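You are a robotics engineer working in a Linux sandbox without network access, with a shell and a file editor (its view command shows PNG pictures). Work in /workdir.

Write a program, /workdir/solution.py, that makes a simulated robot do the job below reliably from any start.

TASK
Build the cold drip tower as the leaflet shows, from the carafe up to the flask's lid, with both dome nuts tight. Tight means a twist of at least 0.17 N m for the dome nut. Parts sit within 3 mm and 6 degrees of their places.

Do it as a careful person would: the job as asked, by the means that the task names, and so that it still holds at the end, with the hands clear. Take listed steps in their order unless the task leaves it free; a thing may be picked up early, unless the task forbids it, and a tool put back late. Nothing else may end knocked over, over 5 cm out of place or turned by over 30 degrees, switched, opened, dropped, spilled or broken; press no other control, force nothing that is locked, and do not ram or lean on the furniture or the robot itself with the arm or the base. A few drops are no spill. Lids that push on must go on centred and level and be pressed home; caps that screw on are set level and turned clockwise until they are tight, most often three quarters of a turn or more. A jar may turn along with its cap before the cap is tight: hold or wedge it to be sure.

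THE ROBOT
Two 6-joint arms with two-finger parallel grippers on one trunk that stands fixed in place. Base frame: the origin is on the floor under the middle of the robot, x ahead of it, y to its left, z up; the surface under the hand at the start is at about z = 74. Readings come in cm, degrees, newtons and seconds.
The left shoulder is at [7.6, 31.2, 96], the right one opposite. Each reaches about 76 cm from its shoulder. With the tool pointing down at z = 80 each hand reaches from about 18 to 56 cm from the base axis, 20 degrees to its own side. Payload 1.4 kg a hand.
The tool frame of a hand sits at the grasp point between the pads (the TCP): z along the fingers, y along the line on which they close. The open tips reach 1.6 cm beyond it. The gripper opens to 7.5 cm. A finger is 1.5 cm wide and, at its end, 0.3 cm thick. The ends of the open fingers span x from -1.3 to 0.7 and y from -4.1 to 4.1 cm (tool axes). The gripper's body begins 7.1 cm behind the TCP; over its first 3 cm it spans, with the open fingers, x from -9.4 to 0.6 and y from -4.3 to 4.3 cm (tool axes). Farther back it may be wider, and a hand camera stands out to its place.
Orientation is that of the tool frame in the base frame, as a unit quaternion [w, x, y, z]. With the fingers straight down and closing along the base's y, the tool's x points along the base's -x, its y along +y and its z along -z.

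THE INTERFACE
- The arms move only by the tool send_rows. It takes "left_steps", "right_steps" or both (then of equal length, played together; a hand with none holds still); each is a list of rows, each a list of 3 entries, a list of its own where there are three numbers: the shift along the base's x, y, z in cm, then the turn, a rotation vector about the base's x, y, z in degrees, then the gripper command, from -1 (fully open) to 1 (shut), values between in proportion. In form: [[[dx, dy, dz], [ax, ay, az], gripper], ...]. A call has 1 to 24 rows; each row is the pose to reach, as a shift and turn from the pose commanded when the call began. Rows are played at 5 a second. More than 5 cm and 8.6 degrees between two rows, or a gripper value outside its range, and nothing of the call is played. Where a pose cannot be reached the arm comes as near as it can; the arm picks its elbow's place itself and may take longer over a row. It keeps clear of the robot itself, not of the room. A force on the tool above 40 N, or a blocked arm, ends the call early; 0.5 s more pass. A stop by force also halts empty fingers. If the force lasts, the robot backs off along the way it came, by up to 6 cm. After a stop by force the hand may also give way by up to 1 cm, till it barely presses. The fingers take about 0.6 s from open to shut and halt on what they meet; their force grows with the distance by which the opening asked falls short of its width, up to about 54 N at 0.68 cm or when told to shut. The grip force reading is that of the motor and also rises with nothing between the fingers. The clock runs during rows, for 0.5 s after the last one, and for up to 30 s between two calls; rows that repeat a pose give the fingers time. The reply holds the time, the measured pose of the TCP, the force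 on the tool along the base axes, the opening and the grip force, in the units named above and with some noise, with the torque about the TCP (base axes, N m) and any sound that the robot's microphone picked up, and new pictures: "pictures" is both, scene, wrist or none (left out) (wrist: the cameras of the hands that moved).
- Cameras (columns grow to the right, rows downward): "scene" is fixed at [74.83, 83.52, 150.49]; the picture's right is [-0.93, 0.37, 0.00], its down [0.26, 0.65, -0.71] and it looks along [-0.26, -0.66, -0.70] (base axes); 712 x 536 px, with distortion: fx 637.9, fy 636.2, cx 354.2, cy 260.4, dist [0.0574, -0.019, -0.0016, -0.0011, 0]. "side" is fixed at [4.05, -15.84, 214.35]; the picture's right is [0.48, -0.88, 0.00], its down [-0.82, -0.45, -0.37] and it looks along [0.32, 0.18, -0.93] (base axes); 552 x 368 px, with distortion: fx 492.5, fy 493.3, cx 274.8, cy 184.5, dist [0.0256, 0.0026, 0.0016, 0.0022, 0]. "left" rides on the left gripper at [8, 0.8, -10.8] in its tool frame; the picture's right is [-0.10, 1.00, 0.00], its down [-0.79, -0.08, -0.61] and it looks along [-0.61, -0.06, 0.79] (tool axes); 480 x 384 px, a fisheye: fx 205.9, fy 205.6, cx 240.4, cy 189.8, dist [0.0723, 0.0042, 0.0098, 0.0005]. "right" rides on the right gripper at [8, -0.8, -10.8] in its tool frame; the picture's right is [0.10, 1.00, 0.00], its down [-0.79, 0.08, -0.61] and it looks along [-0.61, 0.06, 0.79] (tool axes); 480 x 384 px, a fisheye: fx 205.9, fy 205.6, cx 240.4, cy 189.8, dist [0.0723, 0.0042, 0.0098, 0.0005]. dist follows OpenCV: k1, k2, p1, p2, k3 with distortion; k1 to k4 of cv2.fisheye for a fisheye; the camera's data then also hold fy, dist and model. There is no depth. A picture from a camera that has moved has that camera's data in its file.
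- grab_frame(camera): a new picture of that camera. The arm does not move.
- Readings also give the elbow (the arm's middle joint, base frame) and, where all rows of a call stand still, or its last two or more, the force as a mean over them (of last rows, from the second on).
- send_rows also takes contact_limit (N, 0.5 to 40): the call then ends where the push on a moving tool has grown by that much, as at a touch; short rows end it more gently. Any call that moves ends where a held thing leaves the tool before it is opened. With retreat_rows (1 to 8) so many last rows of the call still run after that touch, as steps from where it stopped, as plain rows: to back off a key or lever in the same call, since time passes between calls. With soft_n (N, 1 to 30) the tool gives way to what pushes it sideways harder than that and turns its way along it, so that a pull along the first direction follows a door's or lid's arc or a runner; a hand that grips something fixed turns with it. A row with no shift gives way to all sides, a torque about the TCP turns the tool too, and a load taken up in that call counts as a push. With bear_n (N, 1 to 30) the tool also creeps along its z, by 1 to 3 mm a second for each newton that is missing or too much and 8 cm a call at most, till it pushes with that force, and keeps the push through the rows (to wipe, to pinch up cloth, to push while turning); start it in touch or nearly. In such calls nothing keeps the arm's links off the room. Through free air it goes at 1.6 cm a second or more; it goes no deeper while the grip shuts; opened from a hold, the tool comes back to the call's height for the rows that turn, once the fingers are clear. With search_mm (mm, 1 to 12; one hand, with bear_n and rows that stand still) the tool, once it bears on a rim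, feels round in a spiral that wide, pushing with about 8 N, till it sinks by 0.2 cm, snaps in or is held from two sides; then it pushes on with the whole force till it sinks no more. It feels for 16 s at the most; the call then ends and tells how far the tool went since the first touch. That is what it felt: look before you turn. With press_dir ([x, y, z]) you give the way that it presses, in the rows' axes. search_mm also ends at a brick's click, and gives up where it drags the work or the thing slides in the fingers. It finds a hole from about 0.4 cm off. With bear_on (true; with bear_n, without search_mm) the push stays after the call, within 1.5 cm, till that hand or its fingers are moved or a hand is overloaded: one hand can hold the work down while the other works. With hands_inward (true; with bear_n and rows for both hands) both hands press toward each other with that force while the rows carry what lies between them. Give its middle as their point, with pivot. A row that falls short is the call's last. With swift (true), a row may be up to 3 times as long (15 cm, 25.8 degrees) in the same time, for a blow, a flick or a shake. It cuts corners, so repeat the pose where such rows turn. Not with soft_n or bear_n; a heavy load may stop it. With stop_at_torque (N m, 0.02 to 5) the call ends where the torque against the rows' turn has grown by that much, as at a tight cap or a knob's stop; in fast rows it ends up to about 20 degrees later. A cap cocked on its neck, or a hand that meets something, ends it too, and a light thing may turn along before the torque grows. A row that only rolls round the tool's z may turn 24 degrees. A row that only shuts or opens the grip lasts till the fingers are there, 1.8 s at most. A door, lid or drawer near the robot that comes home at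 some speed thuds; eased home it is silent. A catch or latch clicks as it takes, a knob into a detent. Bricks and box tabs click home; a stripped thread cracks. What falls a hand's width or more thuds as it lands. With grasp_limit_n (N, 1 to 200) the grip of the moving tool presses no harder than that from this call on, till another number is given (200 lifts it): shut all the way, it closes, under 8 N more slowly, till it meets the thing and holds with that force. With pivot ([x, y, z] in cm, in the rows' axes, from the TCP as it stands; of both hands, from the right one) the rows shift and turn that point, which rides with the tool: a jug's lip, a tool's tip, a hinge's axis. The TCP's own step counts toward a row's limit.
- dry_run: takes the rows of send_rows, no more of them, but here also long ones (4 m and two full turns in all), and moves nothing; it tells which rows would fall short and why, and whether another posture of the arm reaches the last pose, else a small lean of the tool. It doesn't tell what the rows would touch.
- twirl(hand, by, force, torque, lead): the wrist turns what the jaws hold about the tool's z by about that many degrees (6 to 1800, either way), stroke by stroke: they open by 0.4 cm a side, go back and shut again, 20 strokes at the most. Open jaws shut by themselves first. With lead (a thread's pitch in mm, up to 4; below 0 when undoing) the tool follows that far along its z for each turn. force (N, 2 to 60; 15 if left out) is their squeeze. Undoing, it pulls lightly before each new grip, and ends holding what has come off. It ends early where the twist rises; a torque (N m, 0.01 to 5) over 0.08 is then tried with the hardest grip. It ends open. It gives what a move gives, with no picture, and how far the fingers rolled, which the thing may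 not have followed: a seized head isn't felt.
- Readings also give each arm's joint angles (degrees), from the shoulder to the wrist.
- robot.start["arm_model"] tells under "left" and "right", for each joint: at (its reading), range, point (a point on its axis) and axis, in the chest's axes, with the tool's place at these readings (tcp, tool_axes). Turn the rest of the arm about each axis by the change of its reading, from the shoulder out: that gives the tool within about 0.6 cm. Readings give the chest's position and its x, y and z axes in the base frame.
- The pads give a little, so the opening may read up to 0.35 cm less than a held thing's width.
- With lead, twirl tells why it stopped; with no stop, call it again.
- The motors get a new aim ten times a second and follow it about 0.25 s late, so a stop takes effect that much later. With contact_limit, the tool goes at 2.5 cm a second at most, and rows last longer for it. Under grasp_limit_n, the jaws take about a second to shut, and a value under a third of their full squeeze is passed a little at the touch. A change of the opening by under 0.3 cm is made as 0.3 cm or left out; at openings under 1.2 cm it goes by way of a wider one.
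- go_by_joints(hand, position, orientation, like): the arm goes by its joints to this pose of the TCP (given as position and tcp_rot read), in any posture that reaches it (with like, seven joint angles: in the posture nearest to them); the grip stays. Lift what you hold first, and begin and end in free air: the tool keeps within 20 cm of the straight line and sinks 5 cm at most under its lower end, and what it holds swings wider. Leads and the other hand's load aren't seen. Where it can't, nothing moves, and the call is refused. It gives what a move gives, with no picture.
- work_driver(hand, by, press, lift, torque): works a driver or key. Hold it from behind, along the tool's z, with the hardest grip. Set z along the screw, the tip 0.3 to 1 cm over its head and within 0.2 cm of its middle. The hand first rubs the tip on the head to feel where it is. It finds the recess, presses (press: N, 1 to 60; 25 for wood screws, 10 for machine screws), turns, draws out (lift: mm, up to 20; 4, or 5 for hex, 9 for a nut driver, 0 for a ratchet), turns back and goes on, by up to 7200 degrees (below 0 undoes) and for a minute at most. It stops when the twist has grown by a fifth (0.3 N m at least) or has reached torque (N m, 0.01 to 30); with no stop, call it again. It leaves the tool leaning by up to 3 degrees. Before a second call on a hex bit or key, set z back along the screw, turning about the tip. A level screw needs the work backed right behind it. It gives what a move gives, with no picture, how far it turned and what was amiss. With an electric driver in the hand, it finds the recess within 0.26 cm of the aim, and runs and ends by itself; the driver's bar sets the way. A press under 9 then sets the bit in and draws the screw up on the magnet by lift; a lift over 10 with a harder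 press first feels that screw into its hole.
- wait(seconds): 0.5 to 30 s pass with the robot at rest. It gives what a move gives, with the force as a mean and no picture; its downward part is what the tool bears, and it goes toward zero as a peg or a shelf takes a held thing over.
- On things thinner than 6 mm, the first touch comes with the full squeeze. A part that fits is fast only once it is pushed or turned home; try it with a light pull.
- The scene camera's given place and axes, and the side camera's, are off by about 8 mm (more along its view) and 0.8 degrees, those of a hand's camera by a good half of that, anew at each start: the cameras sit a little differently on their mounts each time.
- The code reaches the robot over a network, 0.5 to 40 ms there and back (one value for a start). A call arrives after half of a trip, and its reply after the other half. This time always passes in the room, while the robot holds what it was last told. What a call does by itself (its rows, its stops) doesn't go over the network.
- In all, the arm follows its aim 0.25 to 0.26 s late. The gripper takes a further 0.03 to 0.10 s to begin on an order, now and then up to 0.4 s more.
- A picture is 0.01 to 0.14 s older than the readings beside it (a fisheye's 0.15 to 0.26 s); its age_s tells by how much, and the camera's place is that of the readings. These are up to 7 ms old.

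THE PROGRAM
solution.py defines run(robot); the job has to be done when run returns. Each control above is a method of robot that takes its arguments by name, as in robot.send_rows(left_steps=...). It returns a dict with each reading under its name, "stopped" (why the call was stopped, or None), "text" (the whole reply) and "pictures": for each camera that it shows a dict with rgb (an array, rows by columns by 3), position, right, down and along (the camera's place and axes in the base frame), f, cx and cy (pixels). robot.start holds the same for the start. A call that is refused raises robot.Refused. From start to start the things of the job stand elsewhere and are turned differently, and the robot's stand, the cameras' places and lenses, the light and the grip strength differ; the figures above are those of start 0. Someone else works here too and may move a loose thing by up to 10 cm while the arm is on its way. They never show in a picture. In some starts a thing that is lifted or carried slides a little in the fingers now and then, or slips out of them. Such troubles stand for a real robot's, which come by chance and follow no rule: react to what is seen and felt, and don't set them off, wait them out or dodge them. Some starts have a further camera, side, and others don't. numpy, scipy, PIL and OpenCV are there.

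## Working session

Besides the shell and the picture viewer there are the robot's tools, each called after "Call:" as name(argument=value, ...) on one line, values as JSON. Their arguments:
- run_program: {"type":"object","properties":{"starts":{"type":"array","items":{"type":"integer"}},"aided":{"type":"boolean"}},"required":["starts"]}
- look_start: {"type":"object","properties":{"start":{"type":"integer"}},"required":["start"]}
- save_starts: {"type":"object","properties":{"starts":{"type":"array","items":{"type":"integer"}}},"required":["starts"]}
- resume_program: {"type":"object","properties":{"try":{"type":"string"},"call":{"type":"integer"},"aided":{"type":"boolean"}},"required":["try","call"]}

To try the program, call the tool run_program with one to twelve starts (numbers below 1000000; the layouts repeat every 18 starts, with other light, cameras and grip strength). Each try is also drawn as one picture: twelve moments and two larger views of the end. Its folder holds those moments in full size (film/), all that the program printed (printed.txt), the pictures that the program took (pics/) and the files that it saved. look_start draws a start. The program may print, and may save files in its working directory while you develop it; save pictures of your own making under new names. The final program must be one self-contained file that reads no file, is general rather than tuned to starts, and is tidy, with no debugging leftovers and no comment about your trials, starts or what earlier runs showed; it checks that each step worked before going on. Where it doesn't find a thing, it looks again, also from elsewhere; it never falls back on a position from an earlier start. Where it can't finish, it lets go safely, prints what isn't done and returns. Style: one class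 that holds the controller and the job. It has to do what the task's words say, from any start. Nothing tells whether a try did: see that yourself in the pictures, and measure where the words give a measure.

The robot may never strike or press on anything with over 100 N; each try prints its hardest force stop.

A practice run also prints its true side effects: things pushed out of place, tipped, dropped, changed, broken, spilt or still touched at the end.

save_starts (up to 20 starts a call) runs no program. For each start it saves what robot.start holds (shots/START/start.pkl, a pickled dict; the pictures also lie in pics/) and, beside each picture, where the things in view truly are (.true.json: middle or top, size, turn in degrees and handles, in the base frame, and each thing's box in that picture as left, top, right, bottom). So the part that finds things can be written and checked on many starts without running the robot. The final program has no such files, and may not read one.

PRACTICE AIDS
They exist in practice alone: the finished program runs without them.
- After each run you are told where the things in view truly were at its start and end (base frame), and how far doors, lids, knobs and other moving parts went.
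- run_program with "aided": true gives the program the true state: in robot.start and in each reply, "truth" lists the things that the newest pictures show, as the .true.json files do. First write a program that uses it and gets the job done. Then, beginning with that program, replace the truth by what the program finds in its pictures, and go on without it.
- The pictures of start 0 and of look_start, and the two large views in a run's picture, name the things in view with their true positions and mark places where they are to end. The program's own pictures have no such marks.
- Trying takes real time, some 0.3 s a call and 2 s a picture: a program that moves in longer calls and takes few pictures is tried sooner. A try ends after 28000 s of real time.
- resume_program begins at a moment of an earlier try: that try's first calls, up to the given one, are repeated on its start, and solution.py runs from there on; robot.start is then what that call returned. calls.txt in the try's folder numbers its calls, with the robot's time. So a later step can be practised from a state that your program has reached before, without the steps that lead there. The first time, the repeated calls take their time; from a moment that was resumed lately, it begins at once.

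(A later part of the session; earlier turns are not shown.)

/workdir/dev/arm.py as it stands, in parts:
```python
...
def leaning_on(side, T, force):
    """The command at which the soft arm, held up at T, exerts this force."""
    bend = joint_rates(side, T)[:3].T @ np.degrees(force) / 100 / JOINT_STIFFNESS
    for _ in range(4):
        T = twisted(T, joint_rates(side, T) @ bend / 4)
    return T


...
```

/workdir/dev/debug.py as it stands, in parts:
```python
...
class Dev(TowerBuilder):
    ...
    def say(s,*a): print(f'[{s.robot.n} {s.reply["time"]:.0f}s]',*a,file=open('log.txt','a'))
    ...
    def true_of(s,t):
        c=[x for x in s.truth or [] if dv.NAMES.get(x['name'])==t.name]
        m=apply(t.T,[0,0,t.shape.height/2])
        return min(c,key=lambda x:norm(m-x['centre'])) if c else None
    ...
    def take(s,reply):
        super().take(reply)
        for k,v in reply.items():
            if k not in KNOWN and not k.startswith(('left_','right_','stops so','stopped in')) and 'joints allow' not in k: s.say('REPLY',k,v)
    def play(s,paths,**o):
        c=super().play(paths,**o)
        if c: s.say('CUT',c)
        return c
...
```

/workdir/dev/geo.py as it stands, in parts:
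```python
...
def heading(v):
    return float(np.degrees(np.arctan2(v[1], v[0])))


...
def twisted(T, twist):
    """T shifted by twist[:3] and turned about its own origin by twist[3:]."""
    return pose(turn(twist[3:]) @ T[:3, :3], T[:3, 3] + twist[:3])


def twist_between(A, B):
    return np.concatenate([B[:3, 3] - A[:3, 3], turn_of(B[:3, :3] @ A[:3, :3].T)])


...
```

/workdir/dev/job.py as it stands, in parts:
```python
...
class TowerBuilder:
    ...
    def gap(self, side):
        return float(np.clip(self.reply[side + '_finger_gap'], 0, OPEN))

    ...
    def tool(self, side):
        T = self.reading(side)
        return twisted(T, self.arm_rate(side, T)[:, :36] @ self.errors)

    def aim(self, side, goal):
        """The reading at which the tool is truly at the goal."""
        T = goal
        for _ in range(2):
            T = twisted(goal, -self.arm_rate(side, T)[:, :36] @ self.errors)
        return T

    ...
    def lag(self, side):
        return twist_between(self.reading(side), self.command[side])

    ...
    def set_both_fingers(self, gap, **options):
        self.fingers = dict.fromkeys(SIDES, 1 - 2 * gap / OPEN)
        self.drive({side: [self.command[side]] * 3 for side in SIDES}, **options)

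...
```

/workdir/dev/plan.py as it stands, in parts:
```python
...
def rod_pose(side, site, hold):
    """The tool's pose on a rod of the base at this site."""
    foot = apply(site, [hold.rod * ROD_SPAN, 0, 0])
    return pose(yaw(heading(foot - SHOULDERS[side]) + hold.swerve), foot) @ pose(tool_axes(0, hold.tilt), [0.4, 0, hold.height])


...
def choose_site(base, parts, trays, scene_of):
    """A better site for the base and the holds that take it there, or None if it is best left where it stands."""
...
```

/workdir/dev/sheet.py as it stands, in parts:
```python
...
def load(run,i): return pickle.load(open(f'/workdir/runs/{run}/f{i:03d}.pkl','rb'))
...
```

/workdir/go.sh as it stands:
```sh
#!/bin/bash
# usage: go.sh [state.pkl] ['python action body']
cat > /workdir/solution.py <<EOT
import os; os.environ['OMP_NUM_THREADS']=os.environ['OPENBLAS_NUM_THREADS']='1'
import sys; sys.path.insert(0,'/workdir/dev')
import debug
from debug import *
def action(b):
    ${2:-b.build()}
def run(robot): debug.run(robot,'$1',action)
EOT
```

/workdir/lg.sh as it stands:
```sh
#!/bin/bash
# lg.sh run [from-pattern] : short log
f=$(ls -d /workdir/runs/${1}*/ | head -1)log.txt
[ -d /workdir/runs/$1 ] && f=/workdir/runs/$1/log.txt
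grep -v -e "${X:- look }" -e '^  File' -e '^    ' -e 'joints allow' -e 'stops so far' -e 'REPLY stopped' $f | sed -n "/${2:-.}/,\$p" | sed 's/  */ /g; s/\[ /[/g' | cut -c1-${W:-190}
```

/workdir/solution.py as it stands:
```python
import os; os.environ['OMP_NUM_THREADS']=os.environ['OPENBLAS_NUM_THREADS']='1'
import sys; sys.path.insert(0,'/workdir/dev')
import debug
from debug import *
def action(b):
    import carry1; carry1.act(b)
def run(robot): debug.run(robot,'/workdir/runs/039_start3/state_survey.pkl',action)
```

```bash
cd /workdir && cat runs/006*/printed.txt | cut -c1-260 | head -60; ls shots | head -3; python3 - <<'E'
import json,glob
f=sorted(glob.glob('/workdir/shots/3/**/*scene*.true.json',recursive=True))[0]
d=json.load(open(f))
d=d if isinstance(d,list) else d.get('things',d)
print(json.dumps(d[0]))
E
```

```text
1 in [ 49.32 -19.03  76.34] cmd [ 49.23 -18.94  76.18] [0.6 1.2 1.8] [ 0.    0.05 -0.06] 0.82 0.1 [49.7, -18.9, 76.2] -89.0 0 [75.6, 76.8]
2 spread [ 49.57 -18.92  76.55] cmd [ 49.23 -18.94  76.18] [-0.6 -0.5  0.9] [-0.05 -0.07  0.03] 2.41 0.1 [49.7, -18.8, 76.2] -90.0 0 [75.6, 76.9]
3 lift [ 48.63 -19.17  79.35] cmd [ 49.23 -18.94  80.18] [ 0.7  0.6 -1.2] [ 0.01 -0.02  0.  ] 2.41 0.0 [48.7, -19.1, 79.0] -90.0 2 [78.2, 79.7]
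4 shake [ 49.08 -18.92  80.12] cmd [ 49.23 -18.94  80.18] [0.6 0.1 0.7] [-0.01  0.05  0.01] 2.41 0.1 [49.2, -18.9, 79.8] -90.0 1 [79.1, 80.5]
6 shut [45.4  12.65 81.45] cmd [45.26 12.58 81.29] [0.9 1.  2.9] [-0.54  0.41  0.02] 1.6 24.2 [52.6, 10.1, 87.8] -18.0 0 [74.0, 101.6]
7 lift [44.97 12.78 81.58] cmd [45.26 12.58 82.79] [ 5.3 -1.8 -6.5] [-0.55  0.08  0.03] 1.6 22.4 [52.2, 10.3, 87.8] -17.0 0 [74.0, 101.6]
8 drag [42.47 13.8  81.61] cmd [43.   14.   82.79] [ 5.6 -1.7 -4.8] [-0.47  0.41 -0.04] 1.6 24.3 [50.2, 11.9, 87.8] -11.0 0 [74.0, 101.6]
9 drag [40.16 15.19 81.66] cmd [41.   15.8  82.79] [ 7.2 -2.9 -3.5] [-0.42  0.46 -0.04] 1.6 23.3 [48.2, 13.6, 87.8] -7.0 0 [74.0, 101.6]
10 open [40.83 15.75 81.36] cmd [41.   15.8  81.29] [ 0.1 -0.8 -1.8] [-0.05 -0.04  0.06] 7.48 0.1 [48.2, 13.6, 87.8] -7.0 0 [74.0, 101.6]
12 shut [56.1  12.68 81.47] cmd [55.87 12.78 81.24] [0.2 0.3 1. ] [ 0.08  0.15 -0.03] 1.6 20.8 [48.2, 13.6, 87.8] -7.0 0 [74.0, 101.6]
13 lift [55.95 12.51 81.58] cmd [55.87 12.78 82.74] [ 4.2  3.5 -3.5] [ 0.16  0.05 -0.04] 1.6 21.5 [48.1, 13.5, 87.8] -8.0 0 [74.0, 101.6]
14 drag [53.97  7.53 81.42] cmd [54.51  7.41 82.74] [ 4.3  3.5 -4.3] [ 0.17  0.12 -0.02] 1.56 20.8 [46.7, 10.9, 87.8] -22.0 0 [74.0, 101.6]
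15 drag [50.94  3.16 81.28] cmd [51.64  2.81 82.74] [ 4.6  3.4 -3.9] [0.27 0.21 0.01] 1.56 27.1 [45.1, 8.5, 87.8] -37.0 0 [74.0, 101.6]
16 drag [46.86 -0.77 81.18] cmd [47.58 -0.79 82.74] [5.  4.  0.8] [ 0.32  0.22 -0.04] 1.56 27.0 [43.0, 6.1, 87.8] -53.0 0 [74.0, 101.6]
17 drag [42.14 -3.78 81.13] cmd [42.65 -3.08 82.74] [ 7.1  2.6 -2.3] [ 0.31  0.18 -0.12] 1.56 26.7 [40.7, 4.2, 87.8] -69.0 0 [74.0, 101.6]
STOP stopped in row 6 (right hand): the held thing left the tool; the commanded pose is now the measured one
18 drag [38.04 -4.09 82.49] cmd [38.04 -4.09 82.49] [ 0.9  1.2 -1.2] [-0.12  0.07  0.  ] 0.0 15.3 [39.8, 3.4, 87.8] -75.0 0 [74.0, 101.6]
19 open [37.93 -4.06 81.04] cmd [38.04 -4.09 80.99] [-0.1 -0.4  1.8] [-0.07  0.05  0.04] 7.51 0.0 [39.8, 3.4, 87.8] -75.0 0 [74.0, 101.6]
0
1
10
{"name": "drip tower base", "centre": [62.8, 3.7, 87.8], "size": [22.0, 13.0, 27.6], "yaw": 0.0, "tilt": 0, "foot_top_z": [74.0, 101.6], "box": [200, 163, 350, 361]}
```

```bash
cd /workdir && cat > dev/carry1.py <<'E'
from debug import *
def act(self):
    base=self.tower[0]
    holds={'left': Record(rod=1, height=22, tilt=72, swerve=-20), 'right': Record(rod=-1, height=17, tilt=80, swerve=20)}
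    site,h2=choose_site(base, [thing for thing in self.things if thing is not base], self.trays, self.scene)
    self.say(site[:3,3],heading(site[:3,0]),h2); holds=h2
    leads = {side: self.lag(side) for side in SIDES}
    def move(stages):
        cut=self.play({side: [twisted(leaning_on(side, self.aim(side, rod_pose(side, T, holds[side])), lift * UP), leads[side])
                               for T, lift in stages] for side in SIDES})
        self.truth=self.robot.grab_frame(camera='scene').get('truth'); x=self.true_of(base); T=stages[-1][0]
        self.say(stages[-1][1],T[:3,3],'%.0f'%heading(T[:3,0]),cut,(x['centre'],x['yaw'],x['tilt'],x['foot_top_z'][0]))
        for h in SIDES: self.say('     ',h,'lag',self.lag(h)[:3],'off',twist_between(rod_pose(h,T,holds[h]),self.tool(h)),'F',self.reply[h+'_contact_force'],self.reply[h+'_torque'],self.gap(h))
        if cut: raise ValueError
    L=5.5
    move([(base.T,L*k) for k in (.3,.6,.8,1,1)])
    tw=twist_between(base.T,site)
    for k in range(8):
        move([(twisted(base.T,tw*t),L) for t in np.linspace(k/8,(k+1)/8,6)[1:]])
    move([(site,L)]*3)
    move([(site,L*k) for k in (.7,.4,0,0,0)])
    self.set_both_fingers(ROD_OPENING); move([(site,0)])
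E
./go.sh /workdir/runs/040_start3/state_grip.pkl 'import carry1; carry1.act(b)'
```

```text
(no output)
```

Call:
resume_program(try="040_start3", call=19, aided=true)

```text
start 3: the program ran to its end; ended at 34 s after 2 calls; force stops 0; side effects: tower base is still touched; picture: runs/041_start3/film.png
truly, at the start (base frame, cm): drip tower base middle [62.8, 3.7, 87.8], turned 0.0 degrees; small carafe middle [62.7, 40.1, 78.7], turned -89.0 degrees; drip collar middle [53.2, 39.8, 75.5], turned -89.0 degrees; tower shelf middle [67.8, -36.5, 76.0], turned 93.0 degrees; tower shelf middle [55.2, -29.1, 76.2], turned -90.0 degrees; spacer tube middle [48.0, -19.1, 79.6], turned -90.0 degrees; spacer tube middle [48.0, -39.1, 79.6], turned -90.0 degrees; grounds beaker middle [62.9, 31.6, 78.0], turned -89.0 degrees; stem filter middle [54.1, 30.1, 76.7], turned 95.0 degrees; spreader dish middle [53.6, 22.8, 75.2], turned -89.0 degrees; drip valve middle [46.5, -29.1, 76.4], turned -90.0 degrees; flask seal middle [43.8, 35.6, 75.5], turned -89.0 degrees; water flask middle [63.1, 23.1, 79.1], turned -89.0 degrees; flask lid middle [44.0, 26.6, 75.9], turned -89.0 degrees; dome nut middle [42.3, -21.6, 75.6], turned 90.0 degrees; dome nut middle [42.3, -36.6, 75.6], turned 90.0 degrees
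truly, at the end (base frame, cm): drip tower base middle [62.8, 3.7, 87.8], turned 0.0 degrees; small carafe middle [62.7, 40.1, 78.7], turned -89.0 degrees; drip collar middle [53.2, 39.8, 75.5], turned -89.0 degrees; tower shelf middle [67.8, -36.5, 76.0], turned 93.0 degrees; tower shelf middle [55.2, -29.1, 76.2], turned -90.0 degrees; spacer tube middle [48.0, -19.1, 79.6], turned -90.0 degrees; spacer tube middle [48.0, -39.1, 79.6], turned -90.0 degrees; grounds beaker middle [62.9, 31.6, 78.0], turned -89.0 degrees; stem filter middle [54.1, 30.1, 76.7], turned 95.0 degrees; spreader dish middle [53.6, 22.8, 75.2], turned -89.0 degrees; drip valve middle [46.5, -29.1, 76.4], turned -90.0 degrees; flask seal middle [43.8, 35.6, 75.5], turned -89.0 degrees; water flask middle [63.1, 23.1, 79.1], turned -89.0 degrees; flask lid middle [44.0, 26.6, 75.9], turned -89.0 degrees; dome nut middle [42.3, -21.6, 75.6], turned 90.0 degrees; dome nut middle [42.3, -36.6, 75.6], turned 90.0 degrees
Refused('row 1 steps farther than a row can; nothing moved') at part 1
parts 0 wall 7 cpu 3
```

```bash
cd /workdir && grep -v ' look ' runs/041_start3/log.txt | sed 's/  */ /g; s/\[ /[/g' | cut -c1-230 | head -50
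```

```text
[19 31s] [45.5 1.5 74. ] 90.0 {'left': namespace(rod=1, height=22, tilt=80, swerve=-20), 'right': namespace(rod=-1, height=17, tilt=80, swerve=20)}
Traceback (most recent call last):
 File "/workdir/dev/debug.py", line 110, in run
 try: (action or Dev.build)(b)
 ~~~~~~~~~~~~~~~~~~~~~^^^
 File "solution.py", line 6, in action
 import carry1; carry1.act(b)
 ~~~~~~~~~~^^^
 File "/workdir/dev/carry1.py", line 16, in act
 move([(base.T,L*k) for k in (.3,.6,.8,1,1)])
 ~~~~^^^^^^^^^^^^^^^^^^^^^^^^^^^^^^^^^^^^^^^^
 File "/workdir/dev/carry1.py", line 9, in move
 cut=self.play({side: [twisted(leaning_on(side, self.aim(side, rod_pose(side, T, holds[side])), lift * UP), leads[side])
 File "/workdir/dev/debug.py", line 88, in play
 c=super().play(paths,**o)
 File "/workdir/dev/job.py", line 294, in play
 reply = self.robot.send_rows(**rows, **options)
 File "/workdir/dev/debug.py", line 11, in f
 s.n+=1; s.last=getattr(s.r,k)(**kw); return s.last
 ~~~~~~~~~~~~~~^^^^^^
Refused: row 1 steps farther than a row can; nothing moved
[20 31s] == saved end
```

```bash
cd /workdir && sed -i 's/; holds=h2//' dev/carry1.py
```

```text
(no output)
```

Call:
resume_program(try="040_start3", call=19, aided=true)

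```text
start 3: the program ran to its end; ended at 53 s after 26 calls; force stops 0; side effects: none; picture: runs/042_start3/film.png
truly, at the start (base frame, cm): drip tower base middle [62.8, 3.7, 87.8], turned 0.0 degrees; small carafe middle [62.7, 40.1, 78.7], turned -89.0 degrees; drip collar middle [53.2, 39.8, 75.5], turned -89.0 degrees; tower shelf middle [67.8, -36.5, 76.0], turned 93.0 degrees; tower shelf middle [55.2, -29.1, 76.2], turned -90.0 degrees; spacer tube middle [48.0, -19.1, 79.6], turned -90.0 degrees; spacer tube middle [48.0, -39.1, 79.6], turned -90.0 degrees; grounds beaker middle [62.9, 31.6, 78.0], turned -89.0 degrees; stem filter middle [54.1, 30.1, 76.7], turned 95.0 degrees; spreader dish middle [53.6, 22.8, 75.2], turned -89.0 degrees; drip valve middle [46.5, -29.1, 76.4], turned -90.0 degrees; flask seal middle [43.8, 35.6, 75.5], turned -89.0 degrees; water flask middle [63.1, 23.1, 79.1], turned -89.0 degrees; flask lid middle [44.0, 26.6, 75.9], turned -89.0 degrees; dome nut middle [42.3, -21.6, 75.6], turned 90.0 degrees; dome nut middle [42.3, -36.6, 75.6], turned 90.0 degrees
truly, at the end (base frame, cm): drip tower base middle [45.3, 2.8, 87.8], turned 84.0 degrees; small carafe middle [62.7, 40.1, 78.7], turned -89.0 degrees; drip collar middle [53.2, 39.8, 75.5], turned -89.0 degrees; tower shelf middle [67.8, -36.5, 76.0], turned 93.0 degrees; tower shelf middle [55.2, -29.1, 76.2], turned -90.0 degrees; spacer tube middle [48.0, -19.1, 79.6], turned -90.0 degrees; spacer tube middle [48.0, -39.1, 79.6], turned -90.0 degrees; grounds beaker middle [62.9, 31.6, 78.0], turned -89.0 degrees; stem filter middle [54.1, 30.1, 76.7], turned 95.0 degrees; spreader dish middle [53.6, 22.8, 75.2], turned -89.0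 degrees; drip valve middle [46.5, -29.1, 76.4], turned -90.0 degrees; flask seal middle [43.8, 35.6, 75.5], turned -89.0 degrees; water flask middle [63.1, 23.1, 79.1], turned -89.0 degrees; flask lid middle [44.0, 26.6, 75.9], turned -89.0 degrees; dome nut middle [42.3, -21.6, 75.6], turned 90.0 degrees; dome nut middle [42.3, -36.6, 75.6], turned 90.0 degrees
parts 0 wall 37 cpu 3
```

```bash
cd /workdir && grep -v ' look ' runs/042_start3/log.txt | sed 's/  */ /g; s/\[ /[/g' | cut -c1-230 | head -50
```

```text
[19 31s] [45.5 1.5 74. ] 90.0 {'left': namespace(rod=1, height=22, tilt=80, swerve=-20), 'right': namespace(rod=-1, height=17, tilt=80, swerve=20)}
[21 35s] 5.5 [63.03 4.06 74.03] 0 None ([62.8, 3.8, 87.8], 0.0, 0, 74.0)
[21 35s] left lag [1.12 -0.53 6.18] off [0.11 -0.11 0.4 -0.27 -0.56 -0.23] F [6.6, -1.9, -5.4] [0.02, 0.0, -0.11] 0.65
[21 35s] right lag [1.23 0.85 5.9 ] off [0.11 0.11 0.16 -0.07 -0.15 -0.23] F [-3.9, -2.0, -4.7] [-0.04, -0.11, -0.06] 0.68
[23 37s] 5.5 [60.84 3.74 74.03] 12 None ([60.9, 3.7, 87.9], 7.0, 0, 74.0)
[23 37s] left lag [0.83 -0.37 5.89] off [0.51 -0.3 0.43 -0.78 -1.41 0.06] F [5.4, -1.7, -3.1] [-0.07, 0.08, 0.07] 0.65
[23 37s] right lag [0.99 0.22 5.45] off [0.39 0.74 0.31 0.85 -0.78 -0.19] F [5.9, 4.8, -6.1] [-0.06, 0.18, 0.03] 0.65
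[25 38s] 5.5 [58.65 3.42 74.02] 23 None ([58.4, 3.6, 87.8], 15.0, 0, 74.0)
[25 38s] left lag [0.88 -0.31 5.64] off [0.54 -0.37 0.37 -0.9 -1.56 0.06] F [5.2, -2.6, -3.6] [-0.02, 0.08, 0.16] 0.65
[25 38s] right lag [1.47 -0.29 5.27] off [-0.07 1.23 0.24 0.93 -0.81 1.46] F [3.5, 5.6, -6.5] [-0.12, 0.05, 0.07] 0.68
[27 40s] 5.5 [56.46 3.1 74.02] 34 None ([56.1, 3.5, 87.8], 26.0, 0, 74.0)
[27 40s] left lag [0.92 -0.34 5.38] off [0.57 -0.35 0.32 -0.57 -1.12 0.58] F [9.1, -2.5, -6.7] [-0.18, 0.0, -0.03] 0.65
[27 40s] right lag [1.76 -0.49 5.08] off [-0.34 1.41 0.22 0.63 -0.69 2.06] F [0.7, 3.4, -5.3] [-0.06, -0.05, 0.01] 0.68
[29 41s] 5.5 [54.27 2.78 74.02] 45 None ([54.0, 3.4, 87.9], 39.0, 0, 74.0)
[29 41s] left lag [0.75 -0.66 5.01] off [0.78 -0.05 0.36 -0.49 -1.17 1.01] F [4.4, -0.7, -3.6] [-0.05, 0.09, 0.12] 0.65
[29 41s] right lag [1.7 -0.49 4.89] off [-0.27 1.38 0.22 0.92 -0.67 1.93] F [2.3, 4.4, -6.3] [-0.17, 0.09, 0.03] 0.65
[31 43s] 5.5 [52.07 2.46 74.01] 56 None ([51.7, 3.3, 87.8], 50.0, 0, 74.0)
[31 43s] left lag [0.72 -0.91 4.79] off [0.84 0.19 0.27 -0.4 -0.86 1.51] F [4.8, -2.0, -5.5] [-0.01, 0.12, 0.13] 0.65
[31 43s] right lag [1.93 -0.66 4.76] off [-0.49 1.53 0.21 0.62 -0.45 2.86] F [2.0, 3.4, -6.1] [-0.04, -0.05, 0.11] 0.65
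[33 45s] 5.5 [49.88 2.14 74.01] 68 None ([49.6, 3.0, 87.8], 62.0, 0, 74.0)
[33 45s] left lag [0.65 -1.02 4.52] off [0.93 0.28 0.23 -0.36 -0.91 1.32] F [6.8, 0.1, -5.6] [-0.08, 0.09, 0.05] 0.61
[33 45s] right lag [1.8 -0.52 4.66] off [-0.35 1.37 0.19 0.65 -0.65 2.45] F [0.3, 1.2, -6.5] [-0.01, -0.05, -0.09] 0.65
[35 46s] 5.5 [47.69 1.82 74. ] 79 None ([47.5, 2.8, 87.9], 72.0, 1, 74.0)
[35 46s] left lag [0.42 -1.19 4.12] off [1.16 0.42 0.36 -0.39 -1.37 1.86] F [4.3, -0.6, -5.1] [-0.04, 0.1, 0.16] 0.61
[35 46s] right lag [1.9 -0.57 4.58] off [-0.44 1.4 0.17 0.82 -0.85 2.52] F [0.8, 3.1, -4.9] [-0.15, 0.04, 0.06] 0.65
[37 48s] 5.5 [45.5 1.5 74. ] 90 None ([45.3, 2.6, 88.0], 83.0, 1, 74.0)
[37 48s] left lag [0.29 -1.33 3.71] off [1.28 0.51 0.51 -0.33 -1.91 2.16] F [6.8, 1.3, -5.5] [-0.11, 0.04, -0.04] 0.61
[37 48s] right lag [1.89 -0.55 4.44] off [-0.43 1.38 0.23 0.92 -0.43 2.7 ] F [0.8, 2.6, -7.3] [0.04, -0.01, 0.11] 0.65
[39 49s] 5.5 [45.5 1.5 74. ] 90 None ([45.3, 2.6, 88.0], 83.0, 1, 74.0)
[39 49s] left lag [0.3 -1.33 3.73] off [1.27 0.51 0.49 -0.3 -1.85 2.19] F [3.6, 1.0, -4.3] [-0.05, 0.12, -0.01] 0.61
[39 49s] right lag [1.89 -0.56 4.45] off [-0.43 1.38 0.22 0.89 -0.36 2.66] F [1.1, 2.8, -6.0] [0.04, -0.05, 0.08] 0.65
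[41 50s] 0.0 [45.5 1.5 74. ] 90 None ([45.2, 2.6, 88.0], 84.0, 1, 74.0)
[41 50s] left lag [-0.98 -0.64 -0.66] off [0.99 0.59 0.31 -0.12 -1.65 2.24] F [2.6, 1.5, 0.0] [-0.11, 0.22, -0.11] 0.61
[41 50s] right lag [0.65 -1.26 -0.13] off [-0.54 1.41 0.04 0.75 -0.07 2.65] F [2.7, 5.0, -0.1] [-0.09, -0.05, 0.03] 0.65
[44 53s] 0 [45.5 1.5 74. ] 90 None ([45.3, 2.8, 87.8], 84.0, 0, 74.0)
[44 53s] left lag [-0.29 -0.17 -0.18] off [0.31 0.11 -0.19 0.17 -0.07 0.7 ] F [1.8, -0.3, 0.7] [0.0, -0.03, 0.07] 5.47
[44 53s] right lag [0.06 -0.2 -0.04] off [0.04 0.36 -0.07 0.43 0.07 -0.02] F [0.8, 0.4, -0.4] [0.03, -0.04, 0.0] 5.47
```

```bash
cd /workdir && W=150 ./lg.sh 039_start2 'saved survey' | grep -v -e ' miss' -e 'let go' -e saved -e ' seat ' | head -90
```

```text
[11 13s] pick carafe left az -15 tilt 45 worst 1.2 [44.01 45.11 74.39]
[12 22s] REPLY head pan, tilt [7.5, 60.5]
[14 24s] REPLY head pan, tilt [7.5, 60.5]
[16 25s] REPLY head pan, tilt [7.5, 60.5]
[17 27s] REPLY head pan, tilt [7.5, 60.5]
[18 28s] REPLY head pan, tilt [7.5, 60.5]
[19 29s] REPLY head pan, tilt [7.5, 60.5]
[20 29s] gap 5.69 grip moved [-0.15 0.01 -0.15 -0. 0.49 0.38]
[21 33s] REPLY head pan, tilt [7.5, 60.5]
[22 39s] REPLY head pan, tilt [7.5, 60.5]
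[23 39s] REPLY head pan, tilt [7.5, 60.5]
[26 42s] REPLY head pan, tilt [7.5, 60.5]
[29 43s] REPLY head pan, tilt [7.5, 60.5]
[32 45s] REPLY head pan, tilt [7.5, 60.5]
[35 46s] REPLY head pan, tilt [7.5, 60.5]
[38 48s] REPLY head pan, tilt [7.5, 60.5]
[41 49s] REPLY head pan, tilt [7.5, 60.5]
[42 50s] REPLY head pan, tilt [7.5, 60.5]
[43 52s] REPLY head pan, tilt [7.5, 60.5]
[45 52s] check cara:0.81/0.9/61 err[0.17 -0.02 -0.08] lean 1.4/0
[45 52s] pick collar left az -11 tilt 36 worst 2.0 [34.45 45.97 74.45]
[46 54s] REPLY head pan, tilt [7.5, 60.5]
[47 58s] REPLY head pan, tilt [7.5, 60.5]
[49 59s] REPLY head pan, tilt [7.5, 60.5]
[51 60s] REPLY head pan, tilt [7.5, 60.5]
[52 62s] REPLY head pan, tilt [7.5, 60.5]
[53 63s] REPLY head pan, tilt [7.5, 60.5]
[54 65s] REPLY head pan, tilt [7.5, 60.5]
[55 65s] gap 4.9 grip moved [-0.06 -0.02 -0.14 0.02 0.29 0.02]
[56 67s] REPLY head pan, tilt [7.5, 60.5]
[57 72s] REPLY head pan, tilt [7.5, 60.5]
[60 74s] REPLY head pan, tilt [7.5, 60.5]
[62 74s] TROUBLE RuntimeError('the collar is not to be seen where it should be') inspect:552 < line_up:577 < seat:564 < add_part:696 < persist:776
[64 77s] REPLY head pan, tilt [7.5, 60.5]
[67 80s] REPLY head pan, tilt [7.5, 60.5]
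[69 80s] TROUBLE RuntimeError('the collar is not to be seen where it should be') inspect:552 < line_up:577 < seat:564 < add_part:696 < persist:776
[71 83s] REPLY head pan, tilt [7.5, 60.5]
[74 85s] REPLY head pan, tilt [7.5, 60.5]
[76 85s] TROUBLE RuntimeError('the collar is not to be seen where it should be') inspect:552 < line_up:577 < seat:564 < add_part:696 < persist:776
[77 85s] STAND collar [41. -6. 74.]
[78 91s] REPLY head pan, tilt [7.5, 60.5]
[79 96s] REPLY head pan, tilt [7.5, 60.5]
[80 99s] REPLY head pan, tilt [7.5, 60.5]
[82 101s] REPLY head pan, tilt [7.5, 60.5]
[84 102s] REPLY head pan, tilt [7.5, 60.5]
[86 104s] REPLY head pan, tilt [7.5, 60.5]
[87 105s] REPLY head pan, tilt [7.5, 60.5]
[88 106s] REPLY head pan, tilt [7.5, 60.5]
[89 106s] pick collar right az 8 tilt 37 worst 0.6 [41.22 -7.2 73.8 ]
[90 119s] REPLY head pan, tilt [7.5, 60.5]
[91 120s] REPLY head pan, tilt [7.5, 60.5]
[92 124s] REPLY head pan, tilt [7.5, 60.5]
[94 125s] REPLY head pan, tilt [7.5, 60.5]
[96 126s] REPLY head pan, tilt [7.5, 60.5]
[97 128s] REPLY head pan, tilt [7.5, 60.5]
[98 129s] REPLY head pan, tilt [7.5, 60.5]
[99 130s] REPLY head pan, tilt [7.5, 60.5]
[100 130s] gap 4.9 grip moved [0.2 -0.04 -0.23 0.86 0.89 -0.15]
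[101 133s] REPLY head pan, tilt [7.5, 60.5]
[102 139s] REPLY head pan, tilt [7.5, 60.5]
[103 140s] REPLY head pan, tilt [7.5, 60.5]
[106 143s] REPLY head pan, tilt [7.5, 60.5]
[109 144s] REPLY head pan, tilt [7.5, 60.5]
[112 146s] REPLY head pan, tilt [7.5, 60.5]
[115 147s] REPLY head pan, tilt [7.5, 60.5]
[118 148s] REPLY head pan, tilt [7.5, 60.5]
[119 149s] REPLY head pan, tilt [7.5, 60.5]
[120 151s] REPLY head pan, tilt [7.5, 60.5]
[122 151s] check coll:0.60/0.6/71 err[0.11 -0.09 0.04] lean 1.4/0
[122 151s] pick shelf right az -51 tilt 33 worst 1.5 [48.92 -17.63 75.26]
[123 154s] REPLY head pan, tilt [7.5, 60.5]
[124 160s] REPLY head pan, tilt [7.5, 60.5]
[125 163s] REPLY head pan, tilt [7.5, 60.5]
[127 164s] REPLY head pan, tilt [7.5, 60.5]
[128 165s] REPLY head pan, tilt [7.5, 60.5]
[130 166s] REPLY head pan, tilt [7.5, 60.5]
[131 167s] REPLY head pan, tilt [7.5, 60.5]
[132 168s] REPLY head pan, tilt [7.5, 60.5]
[133 173s] REPLY head pan, tilt [7.5, 60.5]
[134 174s] REPLY head pan, tilt [7.5, 60.5]
[135 176s] REPLY head pan, tilt [7.5, 60.5]
[136 176s] gap 2.99 grip moved [0.09 0.19 0.48 -1.82 -1.29 3.79]
[137 178s] REPLY head pan, tilt [7.5, 60.5]
[138 184s] REPLY head pan, tilt [7.5, 60.5]
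[139 186s] REPLY head pan, tilt [7.5, 60.5]
[139 186s] REPLY heard thud
[139 186s] TROUBLE RuntimeError('the shelf has left the fingers') inspect:547 < seat:562 < add_part:696 < persist:776
[139 186s] FIND AGAIN shelf [38.53 6.64 104.96]
[140 191s] REPLY head pan, tilt [7.5, 60.5]
[141 193s] REPLY head pan, tilt [7.5, 60.5]
```

```bash
cd /workdir && W=200 ./lg.sh 039_start2 'pick seal' | head -60; python3 - <<'E'
import json
for x in json.load(open('/workdir/runs/039_start2/final.json')): print(x['name'],x['centre'],x['tilt'],x['foot_top_z'])
E
```

```text
[550 613s] pick seal left az 95 tilt 37 worst 1.2 [24.54 42.69 74.43]
[551 619s] REPLY head pan, tilt [7.5, 60.5]
[552 622s] REPLY head pan, tilt [7.5, 60.5]
[554 623s] REPLY head pan, tilt [7.5, 60.5]
[555 624s] REPLY head pan, tilt [7.5, 60.5]
[557 625s] REPLY head pan, tilt [7.5, 60.5]
[558 627s] REPLY head pan, tilt [7.5, 60.5]
[559 628s] REPLY head pan, tilt [7.5, 60.5]
[560 630s] REPLY head pan, tilt [7.5, 60.5]
[561 630s] gap 3.71 grip moved [-0.16 -0.04 0.12 0.31 -1.35 -0.56]
[561 630s] seat seal
[562 633s] REPLY head pan, tilt [7.5, 60.5]
[563 638s] REPLY head pan, tilt [7.5, 60.5]
[564 640s] REPLY head pan, tilt [7.5, 60.5]
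[566 640s] miss [0.17 -0.13 -4.42 -0.72 -0.73 0. ] true [-0.35 0.1 4.25] 1 F [2.2, -0.3, 2.3] lag [-0.02 -0.06 0.12] gap 3.71
[567 641s] REPLY head pan, tilt [7.5, 60.5]
[569 641s] miss [0.1 -0.04 -2.65 -0.35 -0.53 0. ] true [-0.25 0.01 2.55] 1 F [1.4, -0.6, 1.1] lag [0.02 -0.03 0.22] gap 3.71
[570 643s] REPLY head pan, tilt [7.5, 60.5]
[572 643s] miss [0.07 0.04 -2.05 -0.12 -0.34 0. ] true [-0.25 0.01 1.95] 1 F [1.1, -1.4, 1.3] lag [0.06 -0.01 0.31] gap 3.71
[573 644s] REPLY head pan, tilt [7.5, 60.5]
[575 644s] miss [-0.07 0.14 -1.25 -0.03 0.44 0. ] true [-0.14 -0.08 1.25] 1 F [1.4, -0.4, 2.3] lag [0.04 0.11 -0.2 ] gap 3.71
[576 646s] REPLY head pan, tilt [7.5, 60.5]
[578 646s] miss [-0.05 0.1 -1.26 -0.27 0.4 0. ] true [-0.15 -0.08 1.25] 1 F [0.4, -0.2, 2.8] lag [0.01 0.09 -0.18] gap 3.71
[578 646s] wiggle (3.0, 0.25)
[579 650s] REPLY head pan, tilt [7.5, 60.5]
[581 650s] miss [0.04 0.07 -1.23 0.06 -0.13 0. ] true [-0.05 -0.08 1.15] 1 F [-0.1, 0.0, 2.7] lag [-0.61 0.53 -1.01] gap 3.71
[582 651s] REPLY head pan, tilt [7.5, 60.5]
[582 651s] let go
[583 652s] REPLY head pan, tilt [7.5, 60.5]
[584 654s] REPLY head pan, tilt [7.5, 60.5]
[586 654s] check seal:0.80/0.7/53 err[0.33 -0.07 0.04] lean 0.6/1
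[586 654s] miss [-0.01 0.08 -1.26 0.4 0.4 -0. ] true [-0.14 -0.09 1.15] 1 F [0.8, -1.0, 0.0] lag [-0.22 0.25 -0.04] gap 5.81
[587 655s] REPLY head pan, tilt [7.5, 60.5]
[588 657s] REPLY head pan, tilt [7.5, 60.5]
[590 657s] miss [0.01 0.06 -1.25 0.75 0.53 -0. ] true [-0.14 -0.09 1.15] 1 F [2.2, -0.1, 1.6] lag [-0.02 0.11 0.28] gap 3.01
[591 658s] REPLY head pan, tilt [7.5, 60.5]
[591 658s] press 13.0 tilt 24 3.01
[592 662s] REPLY head pan, tilt [7.5, 60.5]
[593 664s] REPLY head pan, tilt [7.5, 60.5]
[595 664s] miss [0.03 0.04 -0.27 2. 2.04 -0. ] true [-0.14 0.01 0.15] 3 F [-0.4, 1.3, -2.3] lag [0.07 -0.03 0.03] gap 3.01
[596 665s] REPLY head pan, tilt [7.5, 60.5]
[597 666s] REPLY head pan, tilt [7.5, 60.5]
[599 666s] miss [0.04 0.06 -0.27 1.88 1.9 -0. ] true [-0.14 0.01 0.15] 3 F [3.7, -3.8, 3.8] lag [0.07 0.07 0.16] gap 1.1
[600 668s] REPLY head pan, tilt [7.5, 60.5]
[600 668s] press 15.0 tilt 24 0.0
[601 672s] REPLY head pan, tilt [7.5, 60.5]
[602 673s] REPLY head pan, tilt [7.5, 60.5]
[604 673s] miss [0.09 -0.02 -0.15 -1.21 -1.05 0. ] true [-0.04 0.01 0.05] 2 F [-1.8, 1.0, -1.1] lag [0.04 0.09 -0.01] gap 0.0
[604 673s] == saved 13
[604 673s] pick flask left az -1 tilt 48 worst 3.0 [42.37 28.05 74.27]
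[605 675s] REPLY head pan, tilt [7.5, 60.5]
[606 679s] REPLY head pan, tilt [7.5, 60.5]
[608 681s] REPLY head pan, tilt [7.5, 60.5]
[610 682s] REPLY head pan, tilt [7.5, 60.5]
[611 684s] REPLY head pan, tilt [7.5, 60.5]
[612 685s] REPLY head pan, tilt [7.5, 60.5]
[613 687s] REPLY head pan, tilt [7.5, 60.5]
[614 687s] gap 5.72 grip moved [-0.26 0. 0.09 -0.09 -0.03 0.44]
[614 687s] seat flask
[615 692s] REPLY head pan, tilt [7.5, 60.5]
drip tower base [38.2, 8.0, 87.8] 0 [74.0, 101.6]
small carafe [38.2, 8.0, 79.9] 0 [75.6, 84.2]
drip collar [38.2, 8.0, 84.4] 0 [83.3, 85.5]
tower shelf [38.2, 8.0, 88.1] 0 [87.5, 88.7]
tower shelf [38.2, 8.0, 99.8] 0 [99.2, 100.4]
spacer tube [44.1, 12.9, 93.9] 0 [88.7, 99.2]
spacer tube [32.2, 3.0, 93.9] 0 [88.7, 99.2]
grounds beaker [38.2, 7.9, 91.1] 0 [87.5, 94.7]
stem filter [38.2, 7.8, 91.4] 0 [89.1, 93.8]
spreader dish [38.2, 7.8, 94.9] 0 [94.0, 95.7]
drip valve [38.1, 8.0, 100.2] 0 [98.2, 102.2]
flask seal [38.0, 8.0, 102.0] 0 [100.8, 103.1]
water flask [38.0, 8.0, 106.0] 0 [101.2, 110.7]
flask lid [38.0, 7.9, 111.6] 0 [110.0, 113.1]
dome nut [44.1, 13.0, 102.3] 0 [101.1, 103.5]
dome nut [32.2, 2.9, 102.3] 0 [101.1, 103.5]
```

```bash
cd /workdir && sed -i "s/-e 'joints allow'/-e 'joints allow' -e 'head pan'/" lg.sh && sed -i "s/'stops so','stopped in'/'stops so','stopped in','head pan'/" dev/debug.py && X=xxxx W=170 ./lg.sh 039_start2 'pick collar' | sed -n '1,24p' ; echo ......; X=xxxx W=170 ./lg.sh 039_start2 'gap 2.99' | sed -n '1,22p'; echo .....; W=150 ./lg.sh 039_start2 'FIND AGAIN shelf' | grep -v -e ' miss' -e 'let go' -e saved -e ' seat ' -e ' gap ' | head -70
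```

```text
[45 52s] pick collar left az -11 tilt 36 worst 2.0 [34.45 45.97 74.45]
[48 58s] f23 look l seal:0.85/0.9/101 filt:0.73/0.9/137 beak:0.75/0.9/42 flas:0.77/0.9/21 coll:0.77/0.8/182 err[0.24 0.19 0.05] lean 0.1/0
[50 59s] f24 look l seal:0.73/0.9/119 filt:0.70/0.8/142 beak:0.79/0.8/18 flas:0.57/0.8/31 coll:0.72/0.6/193 err[0.24 0.21 0.05] lean 0.2/0
[55 65s] f25 look l seal:0.88/0.9/89 lid:0.81/0.7/53 filt:0.85/0.9/131 flas:0.81/0.7/50 coll*:0.74/0.4/162 err[0.24 0.14 -0.02] lean 0.7/1
[55 65s] gap 4.9 grip moved [-0.06 -0.02 -0.14 0.02 0.29 0.02]
[55 65s] seat collar
[58 72s] f26 look l base:0.89/0.8/228 flas:0.92/0.8/57 shel:0.84/0.9/91 shel:0.77/0.8/77 cara:0.93/0.9/90 coll*:0.60/0.3/160 err[0.17 0.03 0.16] lean 1.0/0
[59 72s] f27 look r base:0.82/0.9/229 flas:0.85/0.8/36 beak:0.88/0.8/13 cara:0.86/0.8/67 coll*:0.66/0.1/19 err[0.63 0.09 -1.98] lean 3.4/0
[59 72s] miss [5.02 -5.13 -7.49 2.88 1.89 -0. ] true [-5.5 4.98 9.41] 0 F [-1.2, 0.7, 0.9] lag [0.19 -0.21 0.28] gap 4.9
[61 74s] f28 look l base:0.84/0.8/339 shel:0.80/0.8/91 shel:0.75/0.9/72 spac:0.88/0.8/54 cara:0.90/0.8/101 coll*:0.21/0.2/178! err[0.59 0.17 -2.04] lean 0.0/4
[62 74s] f29 look r base:0.82/0.9/206 flas:0.71/0.8/18 beak:0.93/0.8/12 cara:0.87/0.8/67 coll*:0.29/0.1/78! err[0.58 0.17 -2.04] lean 0.1/4
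[62 74s] miss [0.11 -0.19 -2.42 -0.06 0.03 0. ] true [-0.49 -0.08 4.41] 4 F [-0.5, 1.1, -0.2] lag [0.13 -0.15 -0.09] gap 4.9
[62 74s] TROUBLE RuntimeError('the collar is not to be seen where it should be') inspect:552 < line_up:577 < seat:564 < add_part:696 < persist:776
[62 74s] == saved t1
[63 74s] f30 look l base:0.84/0.8/338 cara:0.90/0.8/100 shel:0.74/0.8/93 shel:0.80/0.9/72 coll*:0.55/0.4/157? err[0.58 0.17 -2.05] lean 0.1/4
[63 74s] seat collar
[65 77s] f31 look l base:0.89/0.8/238 shel:0.85/0.8/88 shel:0.68/0.8/46 spac:0.80/0.8/46 cara:0.89/0.9/85 coll*:0.42/0.4/144? err[0.62 0.22 -2.02] lean 0.1/4
[66 77s] f32 look r base:0.83/0.9/237 flas:0.84/0.8/37 beak:0.89/0.8/13 cara:0.87/0.8/67 coll*:0.43/0.7/40? err[0.62 0.22 -2.02] lean 0.1/4
[66 77s] miss [4.17 -4.24 -8.55 -0.12 -0.05 0. ] true [-4.6 3.95 10.51] 4 F [-0.9, 0.1, -0.6] lag [0.18 -0.02 0.23] gap 4.9
[68 80s] f33 look l base:0.86/0.8/342 shel:0.83/0.8/94 shel:0.60/0.7/63 spac:0.86/0.8/52 cara:0.90/0.8/104 coll*:0.50/0.3/147? err[0.56 0.16 -2.03] lean 0.1/4
[69 80s] f34 look r base:0.84/0.9/205 flas:0.69/0.9/18 beak:0.82/0.8/13 cara:0.88/0.8/67 coll*:0.42/0.2/71! err[0.56 0.16 -2.03] lean 0.1/4
[69 80s] miss [-0.07 -0.29 -2.54 -0.13 -0. 0. ] true [-0.31 0.06 4.51] 4 F [0.7, 0.2, 0.9] lag [0.03 -0.16 -0.16] gap 4.9
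[69 80s] TROUBLE RuntimeError('the collar is not to be seen where it should be') inspect:552 < line_up:577 < seat:564 < add_part:696 < persist:776
[69 80s] == saved t2
......
[136 176s] gap 2.99 grip moved [0.09 0.19 0.48 -1.82 -1.29 3.79]
[136 176s] seat shelf
[139 186s] REPLY heard thud
[139 186s] miss [-0.25 1.26 -17.42 0.68 0.36 0.55] true [10.07 -26.29 -8.4 ] 7 F [3.1, 2.5, 2.1] lag [-0.11 0.13 -0.2 ] gap 5.2
[139 186s] TROUBLE RuntimeError('the shelf has left the fingers') inspect:547 < seat:562 < add_part:696 < persist:776
[139 186s] == saved t4
[139 186s] FIND AGAIN shelf [38.53 6.64 104.96]
[142 193s] f64 look l base:0.85/0.8/207 cara:0.75/0.9/22 flas:0.90/0.8/96 beak:0.77/0.8/15 
[142 193s] TRUTH elsewhere shelf [29.2, 14.6, 76.0] tilt 10 yaw 6.0
[142 193s] f65 find l ['shelf'] 
[144 197s] f65 look l base:0.83/0.8/154 flas:0.87/0.7/80 lid:0.78/1.0/91 cara:0.86/0.9/18 
[144 197s] f66 find l ['shelf'] shel:0.92/0.7/119 shelf err[0.04 0.1 0.06] lean 11.4/10
[144 197s] pick shelf left az -91 tilt 36 worst 1.6 [29.32 14.61 75.47]
[147 205s] f66 look l base:0.92/0.8/144 cara:0.85/0.8/60 coll:0.65/0.4/47 shel:0.64/0.8/39 shel:0.75/0.8/257 err[0.1 0.03 0.03] lean 10.7/10
[149 207s] f67 look l base:0.95/0.9/119 cara:0.59/0.7/82 coll:0.59/0.2/32 shel:0.61/0.8/23 shel:0.74/0.8/248 err[0.12 0.03 0.01] lean 10.5/10
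[154 216s] f68 look l base:0.94/0.8/104 cara:0.90/0.8/54 coll:0.81/0.5/40 shel:0.87/0.9/10 shel*:0.80/0.7/238 err[0.07 0.03 0.07] lean 9.2/9
[154 216s] gap 2.68 grip moved [0.02 0.02 -0.03 0.21 0.19 0.03]
[154 216s] seat shelf
[158 225s] f69 look l cara:-? shel:0.90/0.9/79 coll:0.99/0.9/67 spac:0.96/0.9/44 base:0.89/0.8/209 shel*:0.83/0.8/238 err[0.18 0.03 0.04] lean 0.8/1
[159 225s] f70 look r cara:-? flas:0.84/0.7/55 coll:0.61/0.4/59 base:0.93/1.0/120 shel*:0.92/0.8/110 err[0.27 -0.03 -0.03] lean 1.1/1
[159 225s] miss [0.83 -1.08 -16.73 -0.49 -0.97 -0.51] true [-1.04 1.01 16.8 ] 1 F [-2.1, 1.0, 0.0] lag [0.25 -0.37 0.37] gap 2.7
[161 226s] f71 look l cara:-? shel:0.90/0.9/90 coll:1.00/0.9/70 spac:0.84/0.9/44 base:0.87/0.8/213 shel*:0.84/0.8/238 err[0.23 -0.08 0.04] lean 0.4/0
.....
[139 186s] FIND AGAIN shelf [38.53 6.64 104.96]
[142 193s] TRUTH elsewhere shelf [29.2, 14.6, 76.0] tilt 10 yaw 6.0
[142 193s] f65 find l ['shelf'] 
[144 197s] f66 find l ['shelf'] shel:0.92/0.7/119 shelf err[0.04 0.1 0.06] lean 11.4/10
[144 197s] pick shelf left az -91 tilt 36 worst 1.6 [29.32 14.61 75.47]
[188 245s] check shel:0.94/1.0/102 err[0.18 -0.03 -0. ] lean 0.2/0
[188 245s] pick beaker left az -41 tilt 45 worst 1.9 [43.23 36.53 74.34]
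[227 279s] check beak:0.79/0.9/62 err[0.24 -0.12 -0.08] lean 0.1/0
[227 279s] pick filter left az 29 tilt 20 worst 2.0 [32.5 39.18 74.46]
[267 316s] check filt:-? err[0.14 0.07 0.14] lean 0.1/0
[267 316s] pick dish left az -33 tilt 36 worst 1.7 [32.91 28.87 74.39]
[295 344s] check dish:0.75/0.7/56 err[0.19 0.05 -0.04] lean 1.8/0
[295 344s] pick spacer right az 65 tilt 52 worst 1.1 [29.65 -13.93 74.42]
[332 378s] wiggle (3.0, 0.25)
[340 387s] check spac:0.90/0.8/52 err[0.2 -0.04 0.02] lean 0.4/0
[340 387s] pick spacer right az -74 tilt 45 worst 1.1 [28.27 -34.01 74.39]
[386 432s] check spac:0.99/0.8/54 err[0.18 -0.06 0.07] lean 0.2/0
[386 432s] pick shelf right az 90 tilt 33 worst 2.2 [35.4 -20.76 75.5 ]
[415 461s] wiggle (3.0, 0.25)
[423 470s] check shel:0.82/0.8/154 err[0.18 -0.12 -0.03] lean 1.0/0
[423 470s] pick nut left az -98 tilt 42 worst 1.3 [23.73 -15.93 74.4 ]
[454 506s] wiggle (3.0, 0.25)
[458 512s] screw skipped
[462 514s] check nut:0.83/0.9/42 err[0.29 -0.12 0.08] lean 1.1/0
[462 514s] pick nut right az 65 tilt 0 worst 0.9 [22.67 -31.18 74.41]
[471 534s] STAND nut [29.62 -13.91 74.42]
[481 546s] pick nut right az 103 tilt 37 worst 2.2 [29.54 -13.9 76.24]
[510 577s] screw skipped
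[514 579s] check nut:0.86/0.8/38 err[0.19 -0.03 0.21] lean 2.1/0
[514 579s] pick valve right az 91 tilt 40 worst 2.1 [27.39 -23.85 74.38]
[550 613s] check valv:0.84/0.8/56 err[0.2 -0.12 0.01] lean 0.8/0
[550 613s] pick seal left az 95 tilt 37 worst 1.2 [24.54 42.69 74.43]
[578 646s] wiggle (3.0, 0.25)
[586 654s] check seal:0.80/0.7/53 err[0.33 -0.07 0.04] lean 0.6/1
[591 658s] press 13.0 tilt 24 3.01
[600 668s] press 15.0 tilt 24 0.0
[604 673s] pick flask left az -1 tilt 48 worst 3.0 [42.37 28.05 74.27]
[629 698s] wiggle (3.0, 0.25)
[632 703s] press 10 tilt 46 5.72
[638 711s] check flas:0.76/0.9/80 err[0.37 -0.11 -0.04] lean 0.8/1
[638 711s] pick lid right az 100 tilt 49 worst 2.3 [23.76 33.74 74.49]
[653 735s] CUT stopped in row 7 (right hand): the held thing left the tool; the commanded pose is now the measured one
[653 735s] TROUBLE RuntimeError('stopped in row 7 (right hand): the held thing left the tool; the commanded pose is now the measured one') drive:306 <
[653 735s] FIND AGAIN lid [24.37 27.32 83.1 ]
[656 744s] REPLY left hand out of reach, approached as far as the arm can row 10 (row 10: the arm would meet the robot's body; short by 0.8 cm and 1.0
[656 744s] CUT left hand out of reach, approached as far as the arm can
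[656 744s] TROUBLE RuntimeError('left hand out of reach, approached as far as the arm can') drive:306 < glide:311 < travel:365 < survey_from:397 < sea
[658 746s] f325 find l ['lid'] 
[660 749s] f326 find l ['lid'] lid:0.82/1.0/87 lid err[0.03 -0.02 0.04] lean 0.1/0
[660 749s] pick lid right az 100 tilt 49 worst 1.7 [23.54 28.98 74.4 ]
[686 787s] press 5 tilt 49 1.46
[692 794s] check lid:0.99/0.9/62 err[0.45 -0.09 0.06] lean 0.8/0
```

```bash
cd /workdir/dev && python3 show.py 039_start2 all 0 25 26 27 62 63 324; X=xxxx W=200 ../lg.sh 039_start2 'pick lid' | head -12;  X=xxxx W=200 ../lg.sh 039_start2 'pick shelf' | head -6
```

```text
[638 711s] pick lid right az 100 tilt 49 worst 2.3 [23.76 33.74 74.49]
[642 720s] f321 look r lid:0.78/0.7/159 err[-0.11 0.2 0.15] lean 0.6/0
[646 724s] f322 look r lid:0.72/0.6/125 err[-0.16 0.19 0.16] lean 0.7/0
[651 730s] f323 look r lid*:0.74/0.6/107 err[-0.16 0.23 0.4 ] lean 1.4/1
[651 730s] gap 1.48 grip moved [-0.16 0.01 -0.05 -0.06 -0.07 0.05]
[651 730s] seat lid
[653 735s] CUT stopped in row 7 (right hand): the held thing left the tool; the commanded pose is now the measured one
[653 735s] TROUBLE RuntimeError('stopped in row 7 (right hand): the held thing left the tool; the commanded pose is now the measured one') drive:306 < glide:311 < travel:365 < seat:560 < add_part:696 
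[653 735s] == saved t5
[653 735s] FIND AGAIN lid [24.37 27.32 83.1 ]
[656 744s] REPLY left hand out of reach, approached as far as the arm can row 10 (row 10: the arm would meet the robot's body; short by 0.8 cm and 1.0 degrees)
[656 744s] CUT left hand out of reach, approached as far as the arm can
[122 151s] pick shelf right az -51 tilt 33 worst 1.5 [48.92 -17.63 75.26]
[126 163s] f61 look r shel:0.54/0.9/131? shel:0.90/0.9/264 err[-0.04 -0.37 -0.24] lean 9.6/9
[129 165s] f62 look r shel:0.86/0.7/138 shel:0.90/0.9/260 err[-0.03 -0.31 -0.25] lean 9.6/9
[136 176s] f63 look r shel:1.00/0.9/146 spac:-? shel*:0.85/0.9/241 err[-0.06 -0.18 -0.04] lean 7.4/7
[136 176s] gap 2.99 grip moved [0.09 0.19 0.48 -1.82 -1.29 3.79]
[136 176s] seat shelf
```

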